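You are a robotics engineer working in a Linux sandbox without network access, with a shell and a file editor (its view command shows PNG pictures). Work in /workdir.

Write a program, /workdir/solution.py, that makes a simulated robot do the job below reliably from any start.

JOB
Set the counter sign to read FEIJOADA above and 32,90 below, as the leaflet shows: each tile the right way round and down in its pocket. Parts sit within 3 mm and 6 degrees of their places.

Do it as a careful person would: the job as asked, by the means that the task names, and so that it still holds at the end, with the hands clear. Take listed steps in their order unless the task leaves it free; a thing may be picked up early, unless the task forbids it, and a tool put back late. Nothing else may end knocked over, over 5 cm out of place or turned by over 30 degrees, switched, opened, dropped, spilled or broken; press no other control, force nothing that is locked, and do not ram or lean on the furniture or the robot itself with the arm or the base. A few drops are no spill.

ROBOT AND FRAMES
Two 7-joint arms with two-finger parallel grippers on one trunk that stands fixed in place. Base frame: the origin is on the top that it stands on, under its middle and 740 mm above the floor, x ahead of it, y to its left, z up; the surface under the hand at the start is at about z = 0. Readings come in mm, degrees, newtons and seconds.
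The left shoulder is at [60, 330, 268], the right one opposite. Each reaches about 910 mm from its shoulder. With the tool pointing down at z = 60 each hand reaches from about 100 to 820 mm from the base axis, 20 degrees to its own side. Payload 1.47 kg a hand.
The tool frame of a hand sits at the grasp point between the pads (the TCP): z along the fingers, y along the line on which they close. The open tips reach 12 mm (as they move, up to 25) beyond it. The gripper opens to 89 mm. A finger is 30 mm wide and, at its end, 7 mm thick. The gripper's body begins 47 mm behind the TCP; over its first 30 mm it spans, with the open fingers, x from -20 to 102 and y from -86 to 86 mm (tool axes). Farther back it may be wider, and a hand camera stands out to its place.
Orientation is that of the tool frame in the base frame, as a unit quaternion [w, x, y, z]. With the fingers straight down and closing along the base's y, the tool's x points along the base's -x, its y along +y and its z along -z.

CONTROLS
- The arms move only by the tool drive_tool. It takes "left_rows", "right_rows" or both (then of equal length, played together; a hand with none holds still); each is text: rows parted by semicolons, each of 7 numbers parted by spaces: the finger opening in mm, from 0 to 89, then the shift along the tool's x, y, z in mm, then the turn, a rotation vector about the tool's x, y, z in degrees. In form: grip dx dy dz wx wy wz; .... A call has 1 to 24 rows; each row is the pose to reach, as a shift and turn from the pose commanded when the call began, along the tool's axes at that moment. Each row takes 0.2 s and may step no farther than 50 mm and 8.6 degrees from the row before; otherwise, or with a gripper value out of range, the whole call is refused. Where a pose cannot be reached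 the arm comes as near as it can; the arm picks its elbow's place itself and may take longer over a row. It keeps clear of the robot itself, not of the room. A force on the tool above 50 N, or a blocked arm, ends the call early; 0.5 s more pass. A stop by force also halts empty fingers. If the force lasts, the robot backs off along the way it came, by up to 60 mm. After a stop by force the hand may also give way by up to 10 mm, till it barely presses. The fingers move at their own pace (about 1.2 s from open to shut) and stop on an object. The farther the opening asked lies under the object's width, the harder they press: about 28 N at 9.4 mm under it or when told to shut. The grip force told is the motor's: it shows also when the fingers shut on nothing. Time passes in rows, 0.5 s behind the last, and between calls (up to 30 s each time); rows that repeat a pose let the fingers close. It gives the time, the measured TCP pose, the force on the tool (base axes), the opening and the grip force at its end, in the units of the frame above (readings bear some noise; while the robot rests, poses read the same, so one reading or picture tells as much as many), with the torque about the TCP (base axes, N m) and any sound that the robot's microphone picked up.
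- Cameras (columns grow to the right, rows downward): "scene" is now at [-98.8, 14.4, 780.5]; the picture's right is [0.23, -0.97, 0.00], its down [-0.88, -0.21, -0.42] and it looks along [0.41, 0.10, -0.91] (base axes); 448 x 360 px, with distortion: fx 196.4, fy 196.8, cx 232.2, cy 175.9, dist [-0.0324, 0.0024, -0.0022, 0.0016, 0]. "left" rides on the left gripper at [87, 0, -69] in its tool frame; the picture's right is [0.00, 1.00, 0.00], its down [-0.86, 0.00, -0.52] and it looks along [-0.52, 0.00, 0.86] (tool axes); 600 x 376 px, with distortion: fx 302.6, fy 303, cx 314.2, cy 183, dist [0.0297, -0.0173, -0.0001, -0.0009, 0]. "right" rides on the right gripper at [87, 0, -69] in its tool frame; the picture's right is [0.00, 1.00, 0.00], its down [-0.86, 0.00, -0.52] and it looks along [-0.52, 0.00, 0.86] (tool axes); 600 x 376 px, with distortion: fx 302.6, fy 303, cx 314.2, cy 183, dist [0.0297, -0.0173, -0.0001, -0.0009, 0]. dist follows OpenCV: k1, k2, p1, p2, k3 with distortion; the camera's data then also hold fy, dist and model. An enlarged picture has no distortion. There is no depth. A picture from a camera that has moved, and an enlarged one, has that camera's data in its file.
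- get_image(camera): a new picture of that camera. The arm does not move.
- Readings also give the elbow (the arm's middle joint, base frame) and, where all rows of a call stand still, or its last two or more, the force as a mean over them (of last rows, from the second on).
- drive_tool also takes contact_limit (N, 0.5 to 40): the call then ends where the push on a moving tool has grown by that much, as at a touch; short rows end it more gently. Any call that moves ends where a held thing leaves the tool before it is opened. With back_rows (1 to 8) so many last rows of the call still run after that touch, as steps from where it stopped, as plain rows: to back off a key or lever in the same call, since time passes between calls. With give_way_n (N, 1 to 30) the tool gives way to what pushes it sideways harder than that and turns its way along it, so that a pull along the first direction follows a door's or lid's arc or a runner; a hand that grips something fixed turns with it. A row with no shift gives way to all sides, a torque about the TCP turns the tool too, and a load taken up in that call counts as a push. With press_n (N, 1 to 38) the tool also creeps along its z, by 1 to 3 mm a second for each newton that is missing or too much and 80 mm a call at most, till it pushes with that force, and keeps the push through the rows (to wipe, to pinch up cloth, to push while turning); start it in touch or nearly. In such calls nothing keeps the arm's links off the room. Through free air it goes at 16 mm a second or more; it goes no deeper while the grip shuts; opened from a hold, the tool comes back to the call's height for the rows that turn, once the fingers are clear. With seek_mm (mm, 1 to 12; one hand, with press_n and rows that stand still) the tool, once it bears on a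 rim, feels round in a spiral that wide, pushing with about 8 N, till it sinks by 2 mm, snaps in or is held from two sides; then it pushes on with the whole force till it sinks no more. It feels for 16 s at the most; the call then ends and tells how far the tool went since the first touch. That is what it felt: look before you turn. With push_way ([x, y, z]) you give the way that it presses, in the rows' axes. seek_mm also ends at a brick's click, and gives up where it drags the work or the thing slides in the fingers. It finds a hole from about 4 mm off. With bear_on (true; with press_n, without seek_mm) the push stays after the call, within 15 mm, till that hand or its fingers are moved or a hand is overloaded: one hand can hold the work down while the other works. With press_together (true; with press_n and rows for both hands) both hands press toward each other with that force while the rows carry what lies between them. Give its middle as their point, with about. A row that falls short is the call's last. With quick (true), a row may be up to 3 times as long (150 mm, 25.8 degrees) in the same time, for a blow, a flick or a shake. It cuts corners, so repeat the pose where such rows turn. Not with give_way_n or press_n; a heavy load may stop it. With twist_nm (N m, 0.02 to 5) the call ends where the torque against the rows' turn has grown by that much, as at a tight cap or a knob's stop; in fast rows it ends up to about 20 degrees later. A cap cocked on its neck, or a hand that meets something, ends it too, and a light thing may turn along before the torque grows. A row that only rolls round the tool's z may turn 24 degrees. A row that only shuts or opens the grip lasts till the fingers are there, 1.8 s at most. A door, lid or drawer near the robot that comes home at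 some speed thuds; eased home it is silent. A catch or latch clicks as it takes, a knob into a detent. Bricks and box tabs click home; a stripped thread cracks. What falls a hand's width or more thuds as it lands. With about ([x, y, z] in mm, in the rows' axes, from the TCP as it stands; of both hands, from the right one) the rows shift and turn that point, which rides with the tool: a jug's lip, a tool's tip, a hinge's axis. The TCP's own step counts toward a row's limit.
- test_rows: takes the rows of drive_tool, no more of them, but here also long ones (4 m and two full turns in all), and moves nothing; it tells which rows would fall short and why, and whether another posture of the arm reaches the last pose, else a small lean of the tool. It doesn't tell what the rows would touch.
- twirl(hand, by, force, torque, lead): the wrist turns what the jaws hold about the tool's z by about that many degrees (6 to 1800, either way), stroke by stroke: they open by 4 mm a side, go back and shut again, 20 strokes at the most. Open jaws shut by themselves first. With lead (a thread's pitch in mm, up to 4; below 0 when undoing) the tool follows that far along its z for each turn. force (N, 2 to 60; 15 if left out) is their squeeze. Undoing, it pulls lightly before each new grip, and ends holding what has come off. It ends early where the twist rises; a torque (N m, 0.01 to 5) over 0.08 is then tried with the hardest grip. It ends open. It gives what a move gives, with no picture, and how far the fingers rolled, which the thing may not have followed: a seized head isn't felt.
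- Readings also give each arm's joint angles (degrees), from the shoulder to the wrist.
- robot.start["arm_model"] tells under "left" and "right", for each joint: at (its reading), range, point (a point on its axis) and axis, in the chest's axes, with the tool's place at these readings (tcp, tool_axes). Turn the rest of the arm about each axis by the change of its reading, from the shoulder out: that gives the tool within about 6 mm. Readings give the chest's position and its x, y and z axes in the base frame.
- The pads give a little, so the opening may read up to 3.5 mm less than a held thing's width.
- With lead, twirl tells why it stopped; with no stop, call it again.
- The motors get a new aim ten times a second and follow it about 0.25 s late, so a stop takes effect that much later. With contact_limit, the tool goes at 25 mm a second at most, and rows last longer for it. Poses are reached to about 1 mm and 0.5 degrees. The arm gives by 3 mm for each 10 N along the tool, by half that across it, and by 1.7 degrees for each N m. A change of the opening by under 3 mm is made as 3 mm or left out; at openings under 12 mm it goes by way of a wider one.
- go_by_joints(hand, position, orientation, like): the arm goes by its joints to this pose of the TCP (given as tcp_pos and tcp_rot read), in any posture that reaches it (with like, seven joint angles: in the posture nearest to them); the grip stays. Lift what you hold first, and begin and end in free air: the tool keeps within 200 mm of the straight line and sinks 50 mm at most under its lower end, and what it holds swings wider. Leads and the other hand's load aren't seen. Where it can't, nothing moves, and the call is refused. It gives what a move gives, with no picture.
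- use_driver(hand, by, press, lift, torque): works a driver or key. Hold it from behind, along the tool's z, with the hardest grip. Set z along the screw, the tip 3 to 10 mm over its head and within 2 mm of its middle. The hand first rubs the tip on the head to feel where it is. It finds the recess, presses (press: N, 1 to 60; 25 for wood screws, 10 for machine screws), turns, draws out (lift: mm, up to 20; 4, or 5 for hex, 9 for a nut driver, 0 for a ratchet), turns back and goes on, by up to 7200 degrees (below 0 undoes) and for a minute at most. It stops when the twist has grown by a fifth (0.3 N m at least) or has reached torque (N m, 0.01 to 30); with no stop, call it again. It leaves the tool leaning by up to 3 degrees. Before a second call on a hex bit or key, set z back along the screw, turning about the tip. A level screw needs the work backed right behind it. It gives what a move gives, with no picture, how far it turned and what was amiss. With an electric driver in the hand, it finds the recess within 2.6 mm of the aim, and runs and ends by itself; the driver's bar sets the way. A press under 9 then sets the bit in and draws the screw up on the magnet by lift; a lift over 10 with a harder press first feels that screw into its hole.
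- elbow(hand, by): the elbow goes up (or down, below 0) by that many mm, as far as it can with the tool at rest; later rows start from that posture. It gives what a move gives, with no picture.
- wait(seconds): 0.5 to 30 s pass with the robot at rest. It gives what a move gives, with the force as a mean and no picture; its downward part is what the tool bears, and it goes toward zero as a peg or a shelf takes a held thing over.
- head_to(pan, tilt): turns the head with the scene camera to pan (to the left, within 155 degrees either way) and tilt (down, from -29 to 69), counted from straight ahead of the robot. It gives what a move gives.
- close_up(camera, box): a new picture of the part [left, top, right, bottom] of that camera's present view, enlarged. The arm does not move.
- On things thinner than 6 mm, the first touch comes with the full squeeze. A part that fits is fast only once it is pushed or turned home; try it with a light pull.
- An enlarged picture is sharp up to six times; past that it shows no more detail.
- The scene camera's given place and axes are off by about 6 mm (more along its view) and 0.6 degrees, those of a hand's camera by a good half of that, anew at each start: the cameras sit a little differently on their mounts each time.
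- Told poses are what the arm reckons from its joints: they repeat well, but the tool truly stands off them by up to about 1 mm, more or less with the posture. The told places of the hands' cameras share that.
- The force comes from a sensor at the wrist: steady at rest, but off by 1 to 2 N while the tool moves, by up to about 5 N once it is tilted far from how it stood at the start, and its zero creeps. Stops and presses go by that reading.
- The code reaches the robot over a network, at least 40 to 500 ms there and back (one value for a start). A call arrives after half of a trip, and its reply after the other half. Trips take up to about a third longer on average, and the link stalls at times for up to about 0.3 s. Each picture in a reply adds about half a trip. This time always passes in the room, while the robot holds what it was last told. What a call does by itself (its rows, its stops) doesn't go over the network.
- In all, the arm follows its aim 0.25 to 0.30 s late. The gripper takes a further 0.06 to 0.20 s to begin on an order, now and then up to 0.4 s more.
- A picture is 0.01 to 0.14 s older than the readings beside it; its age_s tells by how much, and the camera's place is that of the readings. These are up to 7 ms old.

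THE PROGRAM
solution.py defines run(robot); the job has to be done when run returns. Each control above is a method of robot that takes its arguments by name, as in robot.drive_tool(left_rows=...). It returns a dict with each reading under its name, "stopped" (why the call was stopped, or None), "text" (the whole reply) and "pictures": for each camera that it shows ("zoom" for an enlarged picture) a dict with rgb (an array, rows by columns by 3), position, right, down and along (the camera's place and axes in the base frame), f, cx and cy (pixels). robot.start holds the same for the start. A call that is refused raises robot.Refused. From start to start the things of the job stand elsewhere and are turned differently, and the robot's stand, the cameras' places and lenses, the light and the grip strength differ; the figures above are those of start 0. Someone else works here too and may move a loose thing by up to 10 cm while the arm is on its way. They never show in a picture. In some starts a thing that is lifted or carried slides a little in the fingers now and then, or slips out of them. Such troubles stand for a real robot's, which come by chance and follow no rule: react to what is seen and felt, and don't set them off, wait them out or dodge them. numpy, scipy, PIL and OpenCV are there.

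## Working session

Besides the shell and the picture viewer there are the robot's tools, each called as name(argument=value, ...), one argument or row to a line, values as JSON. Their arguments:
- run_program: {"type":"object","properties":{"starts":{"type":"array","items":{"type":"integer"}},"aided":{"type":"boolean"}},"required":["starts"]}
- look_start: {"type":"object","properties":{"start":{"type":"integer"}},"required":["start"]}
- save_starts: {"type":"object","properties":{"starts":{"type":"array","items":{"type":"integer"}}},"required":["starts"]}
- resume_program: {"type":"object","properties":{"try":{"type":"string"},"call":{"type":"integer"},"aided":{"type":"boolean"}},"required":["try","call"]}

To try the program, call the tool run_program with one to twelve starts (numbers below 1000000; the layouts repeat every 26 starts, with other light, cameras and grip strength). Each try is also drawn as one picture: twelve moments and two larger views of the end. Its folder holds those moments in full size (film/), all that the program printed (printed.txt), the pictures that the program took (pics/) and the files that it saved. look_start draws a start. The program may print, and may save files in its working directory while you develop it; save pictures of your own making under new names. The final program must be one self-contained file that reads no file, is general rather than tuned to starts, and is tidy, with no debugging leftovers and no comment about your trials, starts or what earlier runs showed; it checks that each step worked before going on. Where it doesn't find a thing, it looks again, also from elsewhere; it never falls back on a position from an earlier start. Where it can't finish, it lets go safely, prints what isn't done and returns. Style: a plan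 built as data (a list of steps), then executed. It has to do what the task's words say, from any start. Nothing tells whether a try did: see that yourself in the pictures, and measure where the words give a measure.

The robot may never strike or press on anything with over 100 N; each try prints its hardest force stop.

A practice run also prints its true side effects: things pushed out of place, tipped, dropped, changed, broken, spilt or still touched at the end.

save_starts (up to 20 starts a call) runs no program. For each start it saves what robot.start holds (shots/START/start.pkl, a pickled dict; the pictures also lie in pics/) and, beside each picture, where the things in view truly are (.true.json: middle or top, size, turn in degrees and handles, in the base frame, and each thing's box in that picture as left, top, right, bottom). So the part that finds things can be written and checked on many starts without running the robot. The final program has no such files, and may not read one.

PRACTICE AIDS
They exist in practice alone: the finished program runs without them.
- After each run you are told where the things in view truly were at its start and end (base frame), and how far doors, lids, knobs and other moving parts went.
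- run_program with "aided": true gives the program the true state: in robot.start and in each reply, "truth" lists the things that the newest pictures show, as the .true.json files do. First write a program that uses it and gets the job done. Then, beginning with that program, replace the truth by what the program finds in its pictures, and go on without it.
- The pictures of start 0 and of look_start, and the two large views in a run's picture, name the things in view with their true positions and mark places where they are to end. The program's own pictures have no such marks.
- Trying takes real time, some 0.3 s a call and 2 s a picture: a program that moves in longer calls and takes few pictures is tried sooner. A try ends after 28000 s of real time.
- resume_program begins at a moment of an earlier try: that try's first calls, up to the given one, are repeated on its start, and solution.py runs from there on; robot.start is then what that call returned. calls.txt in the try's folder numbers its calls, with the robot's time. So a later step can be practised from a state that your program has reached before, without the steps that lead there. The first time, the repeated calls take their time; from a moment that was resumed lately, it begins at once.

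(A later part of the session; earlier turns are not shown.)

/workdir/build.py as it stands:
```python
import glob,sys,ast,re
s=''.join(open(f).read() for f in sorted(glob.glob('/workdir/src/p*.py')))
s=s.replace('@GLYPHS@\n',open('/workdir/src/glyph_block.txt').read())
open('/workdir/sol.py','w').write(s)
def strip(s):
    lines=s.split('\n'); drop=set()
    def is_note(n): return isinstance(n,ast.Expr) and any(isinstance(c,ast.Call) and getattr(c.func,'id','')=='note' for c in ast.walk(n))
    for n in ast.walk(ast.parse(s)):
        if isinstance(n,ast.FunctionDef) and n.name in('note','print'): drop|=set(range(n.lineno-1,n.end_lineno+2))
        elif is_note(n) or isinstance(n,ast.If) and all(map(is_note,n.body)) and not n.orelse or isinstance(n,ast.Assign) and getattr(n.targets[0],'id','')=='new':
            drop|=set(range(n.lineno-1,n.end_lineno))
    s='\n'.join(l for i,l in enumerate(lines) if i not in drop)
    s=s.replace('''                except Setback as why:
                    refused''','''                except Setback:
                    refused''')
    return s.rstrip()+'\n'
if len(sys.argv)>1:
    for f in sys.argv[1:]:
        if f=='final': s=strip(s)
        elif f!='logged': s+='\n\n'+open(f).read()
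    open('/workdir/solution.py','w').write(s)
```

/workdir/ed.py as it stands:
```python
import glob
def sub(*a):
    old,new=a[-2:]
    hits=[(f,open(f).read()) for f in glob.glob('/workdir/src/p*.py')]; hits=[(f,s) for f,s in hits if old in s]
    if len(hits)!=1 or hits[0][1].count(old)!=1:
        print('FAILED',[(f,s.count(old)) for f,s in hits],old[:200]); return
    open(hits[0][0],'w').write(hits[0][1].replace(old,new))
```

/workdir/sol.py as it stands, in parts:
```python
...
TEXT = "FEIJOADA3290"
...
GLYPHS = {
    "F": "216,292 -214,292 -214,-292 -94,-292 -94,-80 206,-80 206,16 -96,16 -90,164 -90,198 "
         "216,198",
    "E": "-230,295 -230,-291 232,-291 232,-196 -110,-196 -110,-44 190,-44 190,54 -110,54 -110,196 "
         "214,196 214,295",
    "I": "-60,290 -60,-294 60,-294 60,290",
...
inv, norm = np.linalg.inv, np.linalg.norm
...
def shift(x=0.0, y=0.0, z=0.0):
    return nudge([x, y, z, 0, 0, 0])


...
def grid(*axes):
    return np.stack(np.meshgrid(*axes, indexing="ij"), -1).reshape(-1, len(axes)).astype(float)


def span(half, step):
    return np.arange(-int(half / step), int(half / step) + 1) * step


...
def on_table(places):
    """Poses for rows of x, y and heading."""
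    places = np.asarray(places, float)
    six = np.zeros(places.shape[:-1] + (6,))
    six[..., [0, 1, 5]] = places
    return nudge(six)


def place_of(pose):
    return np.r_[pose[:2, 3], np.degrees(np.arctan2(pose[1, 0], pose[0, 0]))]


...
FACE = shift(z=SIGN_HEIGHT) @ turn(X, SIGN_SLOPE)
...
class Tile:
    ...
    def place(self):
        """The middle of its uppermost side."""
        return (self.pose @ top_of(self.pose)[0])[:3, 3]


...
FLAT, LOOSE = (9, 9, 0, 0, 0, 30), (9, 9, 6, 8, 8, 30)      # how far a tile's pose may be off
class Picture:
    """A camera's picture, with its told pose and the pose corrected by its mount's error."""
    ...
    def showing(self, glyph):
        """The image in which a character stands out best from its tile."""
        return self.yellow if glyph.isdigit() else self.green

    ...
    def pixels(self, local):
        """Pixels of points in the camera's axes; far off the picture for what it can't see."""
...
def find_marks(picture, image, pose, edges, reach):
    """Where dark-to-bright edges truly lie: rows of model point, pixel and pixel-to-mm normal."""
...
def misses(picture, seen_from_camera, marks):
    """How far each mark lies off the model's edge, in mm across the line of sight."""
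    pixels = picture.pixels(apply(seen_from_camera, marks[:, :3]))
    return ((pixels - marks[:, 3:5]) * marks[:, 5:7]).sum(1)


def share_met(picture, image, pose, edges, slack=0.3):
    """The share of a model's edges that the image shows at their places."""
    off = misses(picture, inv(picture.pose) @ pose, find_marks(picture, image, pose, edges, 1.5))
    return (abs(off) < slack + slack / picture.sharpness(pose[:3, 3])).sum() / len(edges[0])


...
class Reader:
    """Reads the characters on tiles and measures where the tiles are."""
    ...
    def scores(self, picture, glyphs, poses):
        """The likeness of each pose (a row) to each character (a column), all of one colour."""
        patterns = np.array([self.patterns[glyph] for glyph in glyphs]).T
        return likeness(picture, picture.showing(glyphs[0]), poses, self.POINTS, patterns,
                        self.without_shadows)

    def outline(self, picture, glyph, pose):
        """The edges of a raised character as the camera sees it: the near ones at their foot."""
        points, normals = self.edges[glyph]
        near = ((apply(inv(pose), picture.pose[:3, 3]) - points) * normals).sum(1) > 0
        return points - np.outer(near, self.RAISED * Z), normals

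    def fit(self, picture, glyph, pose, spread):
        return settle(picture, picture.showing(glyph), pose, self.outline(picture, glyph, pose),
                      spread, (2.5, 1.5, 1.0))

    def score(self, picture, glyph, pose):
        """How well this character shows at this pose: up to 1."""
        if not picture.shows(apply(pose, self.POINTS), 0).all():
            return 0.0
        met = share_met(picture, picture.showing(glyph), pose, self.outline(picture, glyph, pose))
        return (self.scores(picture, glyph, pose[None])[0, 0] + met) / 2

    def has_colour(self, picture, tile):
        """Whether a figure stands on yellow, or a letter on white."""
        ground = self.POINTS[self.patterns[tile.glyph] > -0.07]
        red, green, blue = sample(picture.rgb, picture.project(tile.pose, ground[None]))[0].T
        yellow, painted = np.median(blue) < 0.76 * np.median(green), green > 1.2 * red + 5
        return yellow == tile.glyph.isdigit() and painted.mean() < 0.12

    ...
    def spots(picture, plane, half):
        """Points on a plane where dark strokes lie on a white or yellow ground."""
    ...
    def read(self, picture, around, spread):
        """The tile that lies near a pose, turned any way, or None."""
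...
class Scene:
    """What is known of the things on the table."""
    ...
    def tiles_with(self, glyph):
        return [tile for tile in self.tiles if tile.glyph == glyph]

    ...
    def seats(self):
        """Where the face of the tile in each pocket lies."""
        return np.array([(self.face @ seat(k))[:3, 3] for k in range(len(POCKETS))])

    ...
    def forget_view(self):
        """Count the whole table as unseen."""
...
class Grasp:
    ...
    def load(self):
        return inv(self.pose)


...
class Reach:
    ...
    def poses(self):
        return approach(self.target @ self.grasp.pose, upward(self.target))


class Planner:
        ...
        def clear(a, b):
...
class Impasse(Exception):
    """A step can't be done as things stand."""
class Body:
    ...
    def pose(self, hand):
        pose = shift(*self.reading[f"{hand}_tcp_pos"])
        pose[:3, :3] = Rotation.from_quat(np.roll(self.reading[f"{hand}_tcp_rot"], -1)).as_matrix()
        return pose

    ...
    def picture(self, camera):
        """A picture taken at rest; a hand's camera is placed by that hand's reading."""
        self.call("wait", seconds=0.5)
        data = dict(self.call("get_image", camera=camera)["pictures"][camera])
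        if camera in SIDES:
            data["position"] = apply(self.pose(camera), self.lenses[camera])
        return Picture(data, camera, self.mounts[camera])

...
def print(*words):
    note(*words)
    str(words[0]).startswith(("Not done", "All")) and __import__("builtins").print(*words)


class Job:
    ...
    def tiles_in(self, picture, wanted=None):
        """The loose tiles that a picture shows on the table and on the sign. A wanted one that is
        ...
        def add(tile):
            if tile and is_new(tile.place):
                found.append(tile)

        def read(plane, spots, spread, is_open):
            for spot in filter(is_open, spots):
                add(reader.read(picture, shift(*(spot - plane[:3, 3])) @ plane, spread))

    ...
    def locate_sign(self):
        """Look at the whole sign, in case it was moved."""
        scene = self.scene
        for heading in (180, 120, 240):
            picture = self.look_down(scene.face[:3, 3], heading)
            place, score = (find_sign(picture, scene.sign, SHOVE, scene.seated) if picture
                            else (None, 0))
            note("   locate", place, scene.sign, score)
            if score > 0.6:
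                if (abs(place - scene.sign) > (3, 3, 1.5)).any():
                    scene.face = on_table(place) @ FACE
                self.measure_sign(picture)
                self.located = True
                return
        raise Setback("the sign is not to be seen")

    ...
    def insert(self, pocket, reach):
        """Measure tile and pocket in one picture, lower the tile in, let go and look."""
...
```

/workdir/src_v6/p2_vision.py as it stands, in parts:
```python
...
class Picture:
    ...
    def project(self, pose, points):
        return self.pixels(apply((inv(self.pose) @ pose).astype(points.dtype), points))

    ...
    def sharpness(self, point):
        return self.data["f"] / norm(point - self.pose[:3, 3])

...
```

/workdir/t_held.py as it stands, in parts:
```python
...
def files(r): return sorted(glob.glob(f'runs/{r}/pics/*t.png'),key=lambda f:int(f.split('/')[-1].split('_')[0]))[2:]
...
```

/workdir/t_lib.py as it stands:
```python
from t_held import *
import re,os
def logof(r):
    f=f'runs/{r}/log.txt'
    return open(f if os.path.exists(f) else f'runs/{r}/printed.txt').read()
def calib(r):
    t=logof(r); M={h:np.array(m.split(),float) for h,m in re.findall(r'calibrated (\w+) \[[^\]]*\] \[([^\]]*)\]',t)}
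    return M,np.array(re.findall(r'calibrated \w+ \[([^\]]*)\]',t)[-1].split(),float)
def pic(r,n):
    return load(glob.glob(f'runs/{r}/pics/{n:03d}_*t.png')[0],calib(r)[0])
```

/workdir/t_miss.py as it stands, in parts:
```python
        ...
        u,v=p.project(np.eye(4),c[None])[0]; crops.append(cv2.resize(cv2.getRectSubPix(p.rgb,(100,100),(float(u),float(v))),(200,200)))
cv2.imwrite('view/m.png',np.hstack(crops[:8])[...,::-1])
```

```bash
cd /workdir && for s in $(seq 76 87); do echo "== $s: $(grep -v '^  \|^calib\|^END\|^All' runs/034_start$s/log.txt | sed 's/set the //; s/the //g' | cut -c1-60 | tr '\n' '|') mv $(grep -c 'move:' runs/034_start$s/log.txt) downs $(grep -c '   down' runs/034_start$s/log.txt)"; done; grep -h "STOP" runs/034_*/log.txt | grep -v "held thing" | cut -c1-200; rm -rf src_v7; cp -r src src_v7; cat > e14.py <<'E'
from ed import sub
sub('''        """A loose tile with this character. Till one shows, the table is searched, and then
        once more from other sides."""
        scene = self.scene
        for heading in (None, 150):
            while len(scene.unseen) and not scene.tiles_with(glyph):
''','''        """The leftmost loose tile with this character. Till as many show as are still needed,
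        the table is searched, and then once more from other sides."""
        scene = self.scene
        needed = TEXT.count(glyph) - sum(TEXT[pocket] == glyph for pocket in scene.seated)
        for heading in (None, 150):
            while len(scene.unseen) and len(scene.tiles_with(glyph)) < needed:
''')
sub('''            if scene.tiles_with(glyph):
                self.hint = None
                return scene.tiles_with(glyph)[0]
            scene.forget_view()
            self.upset.add(glyph)
        self.hint, self.passed = None, []
        raise Impasse(f"no tile {glyph} is to be seen within reach")''','''            if len(scene.tiles_with(glyph)) >= needed:
                break
            scene.forget_view()
            self.upset.add(glyph)
        self.hint = None
        if not scene.tiles_with(glyph):
            self.passed.clear()
            raise Impasse(f"no tile {glyph} is to be seen within reach")
        return max(scene.tiles_with(glyph), key=lambda tile: tile.place[1])''')
E
PYTHONPATH=. python3 e14.py && python3 build.py logged
```

```text
== 76: left arm found no clear way|right arm found no clear way|right arm found no clear way|left arm found no clear way|right arm found no clear way|left arm found no clear way| mv 0 downs 26
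== 77: F: right arm found no clear way|2: pocket was not where it had been seen| mv 4 downs 21
== 78: left arm found no clear way|right arm found no clear way|left arm found no clear way|left arm found no clear way| mv 1 downs 31
== 79: left arm found no clear way|right arm found no clear way|A: fingers did not get hold of tile| mv 0 downs 20
== 80: O: O slipped out of fingers|A: tile was not felt where it had been seen|A: A slipped out of fingers| mv 1 downs 17
== 81: F: F slipped out of fingers|2: fingers did not get hold of tile| mv 1 downs 28
== 82: left arm found no clear way|3: 3 slipped out of fingers|0: tile did not go down into its pocket| mv 4 downs 27
== 83: 0: pocket was not where it had been seen| mv 1 downs 26
== 84:  mv 0 downs 19
== 85: 2: left arm found no clear way| mv 4 downs 24
== 86: O: fingers did not get hold of tile| mv 0 downs 23
== 87: O: fingers did not get hold of tile| mv 2 downs 23
```

```bash
cd /workdir && f(){ grep -v "   pic" runs/034_start$1/log.txt | grep -B$3 -A$4 "$2" | cut -c1-150; echo ----; }; f 77 "pocket was not" 5 4; f 83 "pocket was not" 5 4;  f 82 "did not go down" 7 6; f 76 "no clear" 1 1; f 79 "no clear" 1 1
```

```text
  insert 13 [ 84.  19.  -3. 111. -18.  50.   4.]
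   held 2 [-0.13  0.08 -0.48 -0.04  0.27 -0.01] [0.97 0.97] -1.0
   sign [-0. -0.  0. -0.] 5
   locate [254.64171798 201.97728978 -89.49003789] [256.64171798 198.97728978 -89.99003789] 0.7071744678165652
   sign [-1.4   0.75 -0.39  0.24] 57
set the 2: the pocket was not where it had been seen
  insert 13 [ 84.  19.  -2. 110. -18.  51.   3.]
   held 2 [ 0.33  0.21  0.15 -0.03  0.11  0.01] [0.97 0.97] -1.0
   sign [ 0. -0. -0. -0.] 10
   down [0. 0.] [-0.3  0.1] 0.2
----
  insert 114 [ 107.  -59.  -35.  169.  -44.   86. -165.]
   held 0 [ 0.58 -0.14 -0.16 -0.01 -0.41  0.02] [0.96 0.97] -0.97
   sign [-0.  0. -0.  0.] 0
   locate [251.69071912 299.38053291 -89.72728785] [256.69071912 298.38053291 -89.72728785] 0.657883599579264
   sign [ 0.  0. -0.  0.] 0
set the 0: the pocket was not where it had been seen
  insert 110 [ 108.  -59.  -35.  169.  -43.   87. -164.]
   held 0 [-0.05 -0.11 -0.23 -0.04 -0.1   0.06] [0.96 0.96] -0.96
   sign [ 0.  0. -0.  0.] 0
   down [0. 0.] [-0.4  0.2] 4.3
----
   down [-0.8  0. ] [-0.1 -0. ] 3.6
   down [ 0. -1.] [ 0.1 -0.6] 7.7
   down [-0.5  0.8] [0.1 0.3] 3.4
   down [ 1.  -0.8] [-0.  -0.6] 7.7
   down [1.  0.8] [1.  0.1] 8.7
   locate [303.90693187  50.62191191 -89.92602123] [305.90693187  49.62191191 -89.92602123] 0.6474993525450797
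   sign [0.1  0.23 0.08 0.08] 20
set the 0: the tile did not go down into its pocket
  insert 15 [ 71.  -5.  -0. 142. -22.  41.  -3.]
   held 0 [-0.17 -0.28 -3.49  0.02  0.09  0.01] [0.97 0.97] 1.0
   sign [-0.39 -0.55 -0.05  0.1 ] 20
   down [0. 0.] [ 0.4 -0. ] 0.2
   seated 0 [-0.1 -0.2 -1.2  0.4  0.2 -0.1] 1.0
   locate [303.58877408  50.87807249 -90.7511252 ] [305.58877408  49.87807249 -89.7511252 ] 0.9315922094680531
----
   seated A [-0.7 -0.1 -4.7 -0.8  2.2 -0.4] 0.98
the left arm found no clear way
the right arm found no clear way
   search D [  0. 164.  18.] 421 False
--
   search D [150. 314.  18.] 379 False
the right arm found no clear way
   search D [-30.  74.  18.] 375 True
--
   search D [ 510. -466.   18.] 142 True
the left arm found no clear way
the right arm found no clear way
   search D [-60. 224.  18.] 86 False
--
   search D [690. 254.  18.] 12 True
the left arm found no clear way
   search D [ -60. -106.   18.] 11 True
----
   saw [('5', 334.0, 580.0, 18.0, 1.0), ('I', 462.0, 603.0, 18.0, 1.0), ('0', 297.0, 785.0, 18.0, 1.0)]
the left arm found no clear way
the right arm found no clear way
   search F [-30. 155.  18.] 472 False
----
```

```bash
cd /workdir && export OMP_NUM_THREADS=1 OPENBLAS_NUM_THREADS=1 && sed -n '/^def fit_sign/,/^def fit_mount/p' src/p2_vision.py | head -14; grep "search D\|'D'" runs/034_start76/log.txt | cut -c1-70 | awk '{printf "%s;", $0}' | tr -s ' ' | cut -c1-1500; cat > t_x.py <<'E'
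from t_lib import *
from builtins import print
r='034_start76'; M,_=calib(r); c=np.array([425.,-286,18]); crops=[]
for f in files(r)[:60]:
    p=load(f,M); px=p.project(np.eye(4),c[None])[0]
    if (px>5).all() and px[0]<595 and px[1]<371:
        im=cv2.getRectSubPix(p.rgb.astype(np.uint8),(100,100),tuple(map(float,px))); im=cv2.resize(im,(200,200),interpolation=cv2.INTER_CUBIC)[...,::-1].copy()
        cv2.putText(im,f"{f.split('/')[-1][:-4]} {p.sharpness(c):.2f}",(2,12),0,.45,(0,255,0),1); crops.append(im)
while len(crops)%6: crops.append(crops[0]*0)
cv2.imwrite('view/m.png',np.vstack([np.hstack(crops[i:i+6]) for i in range(0,min(len(crops),12),6)]))
E
python3 t_x.py
```

```text
def fit_sign(picture, face, pockets, spread):
    """The sign's face as a picture shows it, and the marks on the rims of some empty pockets."""
    edges = edges_of([CORNERS * POCKET[:2] + POCKETS[k] for k in pockets], 7.0)
    red, green, _ = cv2.blur(picture.rgb, (3, 3)).transpose(2, 0, 1)
    painted = cv2.erode(np.uint8(green > 1.12 * red), np.ones((2, 2)))
    tiles = red > 1.2 * np.median(np.r_[green[painted > 0], 60])
    image = np.where(cv2.dilate(painted, np.ones((17, 17))) & ~tiles, picture.green, np.nan)
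    face = settle(picture, image, face, edges, spread, (4, 2.5, 1.5))
    marks = find_marks(picture, image, face, edges, 1.5)
    return face, marks[abs(misses(picture, inv(picture.pose) @ face, marks)) < 0.8]


def fit_mount(views, sign):
 search D [ 0. 164. 18.] 421 False; search D [ 60. 254. 18.] 408 False; search D [-30. 374. 18.] 403 False; search D [ 150. -346. 18.] 392 False; search D [-60. -16. 18.] 381 False; search D [150. 314. 18.] 379 False; search D [-30. 74. 18.] 375 True; search D [ 0. 584. 18.] 370 True; search D [690. 164. 18.] 316 False; search D [ 150. -466. 18.] 308 True; search D [ 630. -166. 18.] 253 True; search D [360. 704. 18.] 228 True; search D [ 60. -256. 18.] 189 False; search D [660. 614. 18.] 185 True; search D [ 510. -466. 18.] 142 True; search D [-60. 224. 18.] 86 False; search D [ 150. -256. 18.] 81 True; search D [ -60. -376. 18.] 71 True; search D [ 30. 734. 18.] 56 True; search D [ 60. -16. 18.] 37 False; search D [510. 284. 18.] 36 True; search D [ 60. 404. 18.] 34 False; search D [720. 44. 18.] 32 False; search D [ 420. -466. 18.] 30 True; search D [450. 674. 18.] 25 True; search D [720. 554. 18.] 19 True; search D [690. 254. 18.] 12 True; search D [ -60. -106. 18.] 11 True; search D [ 30. -406. 18.] 10 False; search D [ 390. -376. 18.] 8 True; saw [('D', 424.0, -285.0, 18.0, 1.0)];
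```

View /workdir/view/m.png

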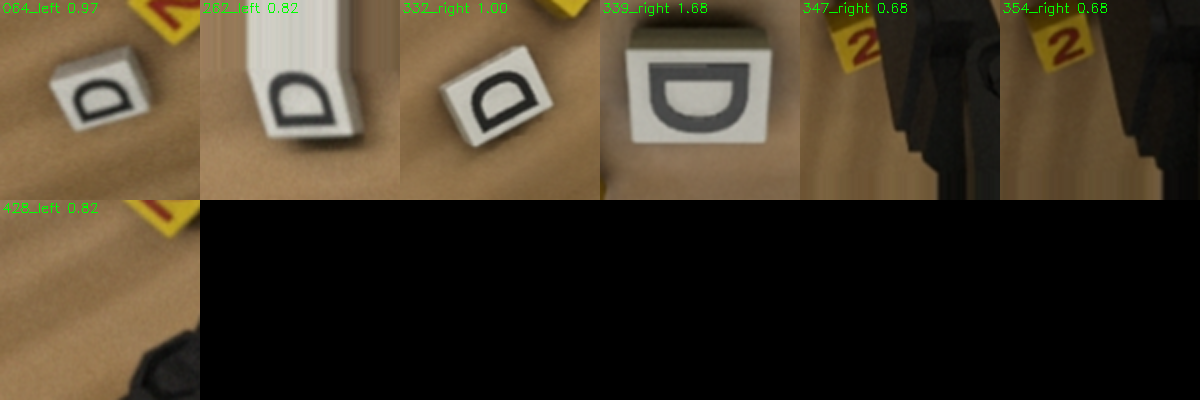

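```bash
cd /workdir && export OMP_NUM_THREADS=1 OPENBLAS_NUM_THREADS=1 && grep "saw" runs/034_start76/log.txt | head -6 | cut -c1-220; cat > t_x.py <<'E'
from t_lib import *
from builtins import print
r='034_start76'; M,_=calib(r); c=np.array([425.,-286,18]); rd=Reader()
p=pic(r,64); eye=p.pose[:3,3]
sp=rd.spots(p,shift(*eye[:2],18),420); print([s.round() for s in sp if norm(s-c)<25])
for s in sp:
    if norm(s-c)<25:
        around=shift(*s); poses=around@on_table(grid(span(6,2.),span(6,2.),np.arange(0,360,12.)))
        gl=[g for g in GLYPHS if not g.isdigit()]; sc=rd.scores(p,gl,poses); print(dict(zip(gl,sc.max(0).round(2).tolist())))
        for g in 'DO':
            q=rd.fit(p,g,poses[sc[:,gl.index(g)].argmax()],FLAT); print(g,place_of(q).round(1),rd.scores(p,g,q[None]),rd.score(p,g,q),rd.has_colour(p,Tile(g,q)))
        t=rd.read(p,around,FLAT); print(t and t.glyph)
E
python3 t_x.py
```

```text
   saw [('E', 173.0, -94.0, 18.0, 1.0), ('O', 289.0, -142.0, 18.0, 1.0), ('J', 306.0, 332.0, 18.0, 1.0), ('R', 419.0, 351.0, 18.0, 1.0)]
   saw [('A', 179.0, 418.0, 18.0, 1.0), ('5', 335.0, 430.0, 18.0, 1.0)]
   saw [('9', 302.0, -247.0, 18.0, 1.0), ('2', 394.0, -222.0, 18.0, 1.0), ('F', 536.0, -214.0, 18.0, 1.0)]
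   saw [('I', 501.0, 422.0, 18.0, 1.0), ('0', 541.0, 507.0, 18.0, 1.0)]
   saw [('P', 249.0, 511.0, 18.0, 1.0)]
   saw [('A', 155.0, -277.0, 18.0, 1.0)]
[array([ 425., -283.,   18.])]
{'F': 0.54, 'E': 0.57, 'I': 0.42, 'J': 0.64, 'O': 0.89, 'A': 0.42, 'D': 0.92, 'R': 0.6, 'P': 0.6}
D [ 424.7 -285.8  166.5] [[0.96]] 0.7183252796452458 True
O [ 425.3 -285.6  -13.3] [[0.91]] 0.7838774518430456 True
None
```

```bash
cd /workdir && export OMP_NUM_THREADS=1 OPENBLAS_NUM_THREADS=1 && grep -n "^FLAT\|LOOSE =" src/*.py; cat >> t_x.py <<'E'
ims=[]
for yaw in (166.5,171):
    q=shift(z=18)@on_table([424.7,-285.8,yaw])
    if yaw==171: q=rd.fit(p,'D',q,FLAT)
    print(place_of(q).round(1),q[2].round(2),rd.score(p,'D',q))
    px=p.project(np.eye(4),c[None])[0]; im=cv2.resize(cv2.getRectSubPix(p.rgb.astype(np.uint8),(60,60),tuple(map(float,px))),None,fx=8,fy=8,interpolation=cv2.INTER_CUBIC)[...,::-1].copy()
    e=rd.outline(p,'D',q); m=find_marks(p,p.green,q,e,1.5); print(len(e[0]),len(m),px)
    for u in p.project(q,e[0]): cv2.circle(im,tuple(np.int32((u-px+30)*8)),2,(0,255,0),-1)
    for u in m[:,3:5]: cv2.circle(im,tuple(np.int32((u-px+30)*8)),2,(0,0,255),-1)
    ims.append(im)
cv2.imwrite('view/m.png',np.hstack(ims))
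E
python3 t_x.py | tail -4
```

```text
src/p2_vision.py:5:FLAT, LOOSE = (9, 9, 0, 0, 0, 30), (9, 9, 6, 8, 8, 30)      # how far a tile's pose may be off
[ 424.7 -285.8  166.5] [ 0.  0.  1. 18.] 0.7178265410791665
61 57 [263.91 205.42]
[ 424.5 -285.8  168.6] [ 0.  0.  1. 18.] 0.715102425112629
61 61 [263.91 205.42]
```

View /workdir/view/m.png

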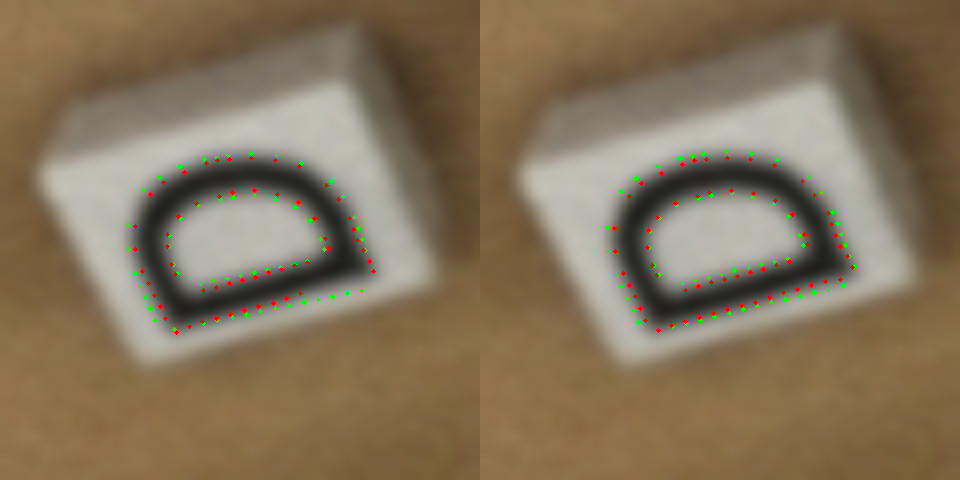

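```bash
cd /workdir && export OMP_NUM_THREADS=1 OPENBLAS_NUM_THREADS=1 && cat > e15.py <<'E'
from ed import sub
sub('''def share_met(picture, image, pose, edges, slack=0.3):
    """The share of a model's edges that the image shows at their places."""
    off = misses(picture, inv(picture.pose) @ pose, find_marks(picture, image, pose, edges, 1.5))
    return (abs(off) < slack + slack / picture.sharpness(pose[:3, 3])).sum() / len(edges[0])
''','''def share_met(picture, image, pose, edges, slack=0.3, bleed=0.0):
    """The share of a model's edges that the image shows at their places. In a blurred picture,
    what is bright may bleed over all of them by so many pixels."""
    off = misses(picture, inv(picture.pose) @ pose, find_marks(picture, image, pose, edges, 1.5))
    pixel = 1 / picture.sharpness(pose[:3, 3])
    met = abs(off - np.linspace(0, bleed * pixel, 4)[:, None]) < slack + slack * pixel
    return met.sum(1).max() / len(edges[0])
''')
sub('''        met = share_met(picture, picture.showing(glyph), pose, self.outline(picture, glyph, pose))
''','''        met = share_met(picture, picture.showing(glyph), pose, self.outline(picture, glyph, pose),
                        bleed=0.6)
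''')
sub("(abs(place - scene.sign) > (3, 3, 1.5)).any()","(abs(place - scene.sign) > (7, 7, 2.5)).any()")
E
PYTHONPATH=. python3 e15.py && python3 build.py logged && cat >> t_x.py <<'E'
print('off',np.percentile(misses(p,inv(p.pose)@q,m),[10,50,90]))
E
python3 t_x.py | tail -9; cat t_light.py
```

```text
{'F': 0.54, 'E': 0.57, 'I': 0.42, 'J': 0.64, 'O': 0.89, 'A': 0.42, 'D': 0.92, 'R': 0.6, 'P': 0.6}
D [ 424.7 -285.8  166.5] [[0.96]] 0.9314400337436065 True
O [ 425.3 -285.6  -13.3] [[0.91]] 0.8121793386354983 True
D
[ 424.7 -285.8  166.5] [ 0.  0.  1. 18.] 0.906351131243101
61 57 [263.91 205.42]
[ 424.5 -285.8  168.6] [ 0.  0.  1. 18.] 0.9773975070798421
61 61 [263.91 205.42]
off [0.29 0.63 0.98]
from sol import *
from builtins import print
import pickle,glob,sys,json,time
cv2.setNumThreads(1)
np.set_printoptions(precision=0,suppress=True,linewidth=200)
L=pickle.load(open('layouts.pkl','rb'))
class J(Job):
    def __init__(s): s.reader=Reader(); s.upset=set(TEXT); s.passed=[]
job=J(); S=[s for s in sorted(int(d.split('/')[1]) for d in glob.glob('shots/*')) if s>26][int(sys.argv[1])::2]; ok=0
for s in S:
    st=pickle.load(open(f'shots/{s}/start.pkl','rb')); l=L[s%26]
    sc=job.scene=Scene(); sc.face=on_table(l['sign'])@FACE; sc.leaflet=on_table(l['leaflet']); sc.wall=l['sign'][0]+460
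    for h in SIDES:
        p=Picture(st['pictures'][h],h,np.zeros(6)); F=job.tiles_in(p); T=[(g,np.array([x,y,18.]),w) for g,x,y,w in l['tiles']]
        for t in F:
            m=[w for g,c,w in T if g==t.glyph and norm(c-t.place)<18]
            if not m: print(s,h,'FALSE',t.glyph,t.place)
            elif abs((place_of(t.pose)[2]-m[0]+(90 if t.glyph in 'IO0' else 180))%(180 if t.glyph in 'IO0' else 360)-(90 if t.glyph in 'IO0' else 180))>8: print(s,h,'YAW',t.glyph)
            else: ok+=1
        for g,c,w in T:
            px=p.project(np.eye(4),c[None])[0]
            if p.shows(c[None],38)[0] and px[1]<190 and p.sharpness(c)>.63 and norm(c-p.pose[:3,3])<1.7*p.pose[2,3] and sc.on_view(p.pose[:3,3],c[None])[0] and not any(t.glyph==g and norm(c-t.place)<18 for t in F):
                G=job.tiles_in(p,g); print(s,h,'miss',g,px,round(p.sharpness(c),2),[(t.glyph,round(t.pose[2,2],1)) for t in G if norm(c-t.place)<25])
print(ok)
```

```bash
cd /workdir && export OMP_NUM_THREADS=1 OPENBLAS_NUM_THREADS=1 && (timeout 560 python3 t_light.py 0 > /tmp/la.txt & timeout 560 python3 t_light.py 1 > /tmp/lb.txt; wait); cat /tmp/la.txt /tmp/lb.txt | sed 's/np.float64//g' | cut -c1-70 | tr '\n' ';'
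```

```text
175;1003 left YAW O;1003 left miss 2 [155.  59.] 0.64 [('2', (1.0))];1017 left FALSE O [ 528. -244.   18.];1047 right miss D [184. 168.] 0.72 [('D', (1.0))];203;
```

```bash
cd /workdir && export OMP_NUM_THREADS=1 OPENBLAS_NUM_THREADS=1 && cat > t_cmp.py <<'E'
from t_lib import *
import sol,pickle
from builtins import print
cv2.setNumThreads(1)
L=pickle.load(open('layouts.pkl','rb'))
class J(Job):
    def __init__(s): s.reader=Reader(); s.upset=set(); s.passed=[]
job=J(); out=[]; n=0
for r in [r for r in sorted(os.listdir('runs')) if r[:3] in('033','034')][int(sys.argv[1])::2]:
    M,sign=calib(r); l=L[int(r.split('start')[1])%26]; sc=job.scene=Scene(); sc.face=on_table(sign)@FACE; sc.leaflet=on_table(l['leaflet']); sc.wall=sign[0]+460
    known=[(g,np.array([x,y,18.])) for g,x,y,w in l['tiles']]+[(TEXT[k],sc.seats[k]) for k in range(12)]
    known+=[(t[0],np.array(t[1:4])) for m in re.findall(r'   saw (.*)',logof(r)) for t in eval(m)]
    for k,f in enumerate(files(r)):
        p=load(f,M)
        if p.pose[2,3]<240 and k%3: continue
        for t in job.tiles_in(p,'IOJ0FD'[k%6] if k%2 else None):
            n+=1
            if not any(g==t.glyph and norm(c-t.place)<9 for g,c in known):
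                px=p.project(np.eye(4),t.place[None])[0]
                im=cv2.resize(cv2.getRectSubPix(p.rgb.astype(np.uint8),(80,80),tuple(map(float,px))),(120,120))[...,::-1].copy()
                cv2.putText(im,f"{t.glyph} {r[-2:]} {f.split('/')[-1][:3]} z{t.place[2]:.0f}",(2,12),0,.42,(0,255,0),1); out.append(im)
pickle.dump(out,open(f'/tmp/cmp{sys.argv[1]}.pkl','wb')); print(n,len(out))
E
(timeout 570 python3 t_cmp.py 0 & timeout 570 python3 t_cmp.py 1; wait); python3 - <<'E'
import pickle,numpy as np,cv2,sys
sys.path.insert(0,'/workdir')
from sol import *
from builtins import print
c=pickle.load(open('/tmp/cmp0.pkl','rb'))+pickle.load(open('/tmp/cmp1.pkl','rb'))
st=pickle.load(open('/workdir/shots/1017/start.pkl','rb')); p=Picture(st['pictures']['left'],'left',np.zeros(6)); q=np.array([528,-244,18.]); px=p.project(np.eye(4),q[None])[0]; print(px,p.sharpness(q))
c=[cv2.resize(cv2.getRectSubPix(p.rgb.astype(np.uint8),(40,40),tuple(map(float,px))),(120,120))[...,::-1]]+c[:39]
while len(c)%10: c.append(c[0]*0)
cv2.imwrite('/workdir/view/m.png',np.vstack([np.hstack(c[i:i+10]) for i in range(0,len(c),10)]))
E
```

```text
1287 21
1325 60
[ 82.84440649 177.43908778] 0.5010956011606833
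```

View /workdir/view/m.png

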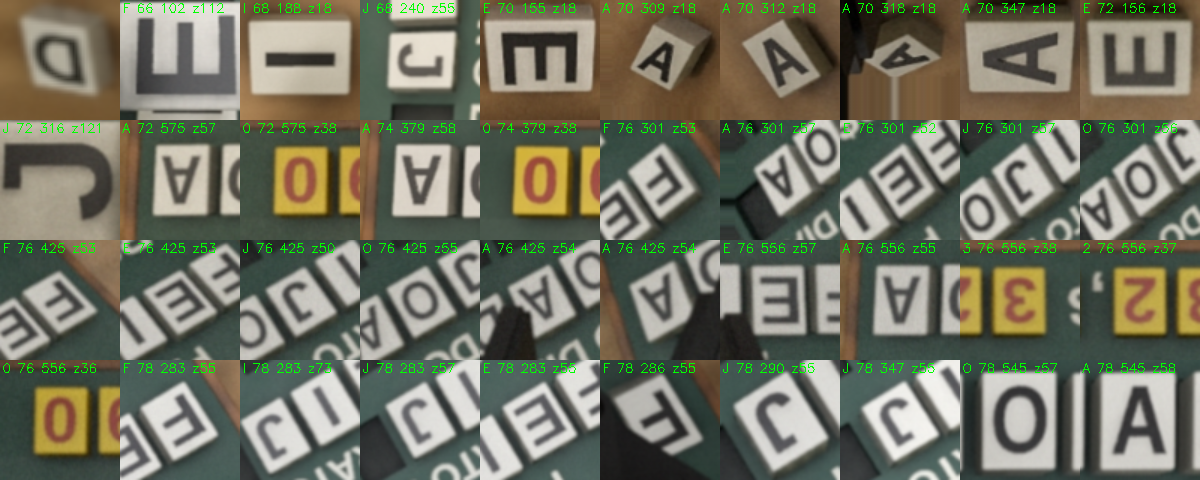

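```bash
cd /workdir && python3 - <<'E'
import pickle,numpy as np,cv2
c=(pickle.load(open('/tmp/cmp0.pkl','rb'))+pickle.load(open('/tmp/cmp1.pkl','rb')))[39:]
while len(c)%11: c.append(c[0]*0)
cv2.imwrite('/workdir/view/m.png',np.vstack([np.hstack(c[i:i+11]) for i in range(0,len(c),11)]))
E
```

```text
(no output)
```

View /workdir/view/m.png

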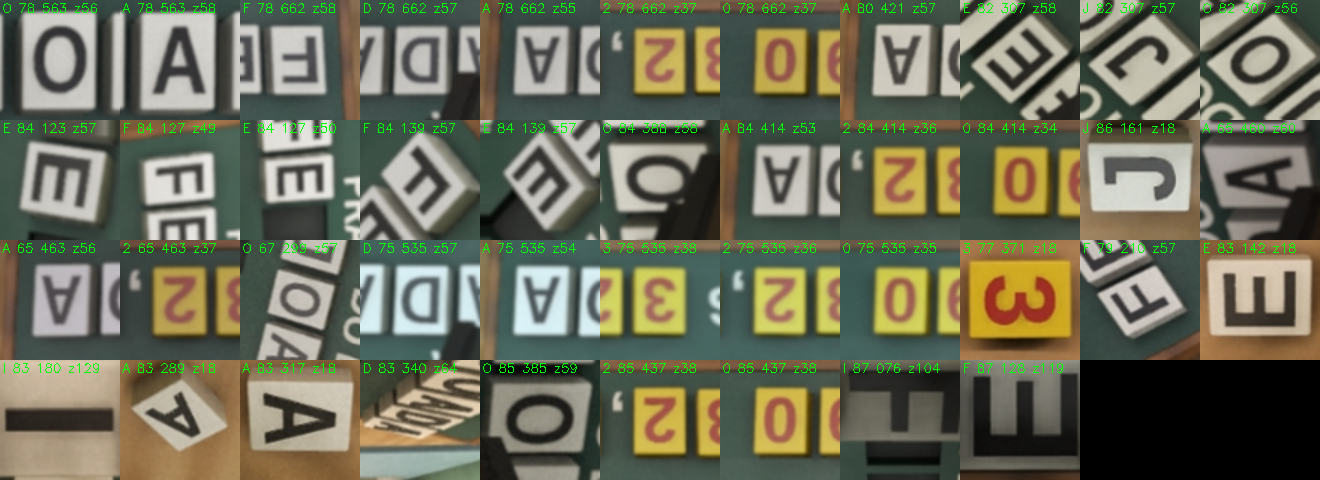

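```bash
cd /workdir && rm -rf src_v8 && cp -r src src_v8 && python3 build.py final && wc -l solution.py && awk 'length > 100' solution.py | wc -l; grep -n "note(\|log.txt\|truth\|open(\|pickle\|trial\|start [0-9]" solution.py | grep -v "is_open\|in_the_open"; python3 -m pyflakes solution.py 2>&1 | head; sed -n '/def tiles_in/,/def take_in/p;/def find(self/,/def look_closer/p' solution.py
```

```text
1891 solution.py
0
python3.13: No module named pyflakes
    def tiles_in(self, picture, wanted=None):
        """The loose tiles that a picture shows on the table and on the sign. A wanted one that is
        not among them is looked for more closely and, if it may have been upset, as a leaning
        and as a tumbled one."""
        scene, reader, eye, found = self.scene, self.reader, picture.pose[:3, 3], []

        def is_new(point):
            taken = self.passed + [tile.place for tile in found]
            return scene.is_vacant(point) and all(norm(point - place) > 22 for place in taken)

        def on_view(point):
            return is_new(point) and scene.on_view(eye, point[None])[0]

        def in_the_open(point):
            return on_view(point) and not shaded(eye, point[None], TRUNK)[0]

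        def on_sign(point):
            return is_new(point) and (abs(apply(inv(scene.face), point)[:2]) < SIGN_HALF).all()

        def add(tile):
            if tile and is_new(tile.place):
                found.append(tile)

        def read(plane, spots, spread, is_open):
            for spot in filter(is_open, spots):
                add(reader.read(picture, shift(*(spot - plane[:3, 3])) @ plane, spread))

        def lacking():
            return wanted and all(tile.glyph != wanted for tile in found)

        for tile in scene.tiles_with(wanted):
            if tile.place[2] > TILE[2] + 3 and is_face_up(tile.pose):
                add(reader.read(picture, tile.pose, LOOSE))
        grounds = shift(*eye[:2]), scene.face @ shift(z=-POCKET[2] / 2)
        table, sign = (ground @ shift(z=TILE[2]) for ground in grounds)
        low, high = reader.spots(picture, table, 420), reader.spots(picture, sign, 200)
        read(table, low, FLAT, on_view)
        read(sign, np.vstack([high, scene.seats]), LOOSE, on_sign)
        if lacking():
            read(table, reader.lookalikes(picture, wanted, table, 420), FLAT, on_view)
            read(sign, reader.lookalikes(picture, wanted, sign, 200), LOOSE, on_sign)
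        for spot in itertools.chain(filter(on_view, low), filter(on_sign, high)):
            if lacking() and wanted in self.upset:
                add(reader.propped(picture, wanted, spot))
        if lacking() and wanted in self.upset:
            add(reader.tumbled(picture, wanted, grounds[0], 420, in_the_open)
                or reader.tumbled(picture, wanted, grounds[1], 200, on_sign))
        return found

    def take_in(self, picture, wanted=None):
    def find(self, glyph):
        """The leftmost loose tile with this character. Till as many show as are still needed,
        the table is searched, and then once more from other sides."""
        scene = self.scene
        needed = TEXT.count(glyph) - sum(TEXT[pocket] == glyph for pocket in scene.seated)
        for heading in (None, 150):
            while len(scene.unseen) and len(scene.tiles_with(glyph)) < needed:
                near = scene.face[:3, 3] if self.hint is None else self.hint
                points = scene.unseen
                weights = np.exp(-norm(points - near, axis=1) / (130 if self.hint is None else 60))
                point = points[np.argmax((norm(points[:, None] - points, axis=2) < 130) @ weights)]
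                picture = self.look_down(point, heading)
                if picture:
                    self.take_in(picture, glyph)
                scene.unseen = scene.unseen[norm(scene.unseen - point, axis=1) > 70]
                for tile in scene.tiles_with(glyph):
                    if not is_face_up(tile.pose):
                        self.look_closer(tile)
            if len(scene.tiles_with(glyph)) >= needed:
                break
            scene.forget_view()
            self.upset.add(glyph)
        self.hint = None
        if not scene.tiles_with(glyph):
            self.passed.clear()
            raise Impasse(f"no tile {glyph} is to be seen within reach")
        return max(scene.tiles_with(glyph), key=lambda tile: tile.place[1])

    def look_closer(self, tile):
```

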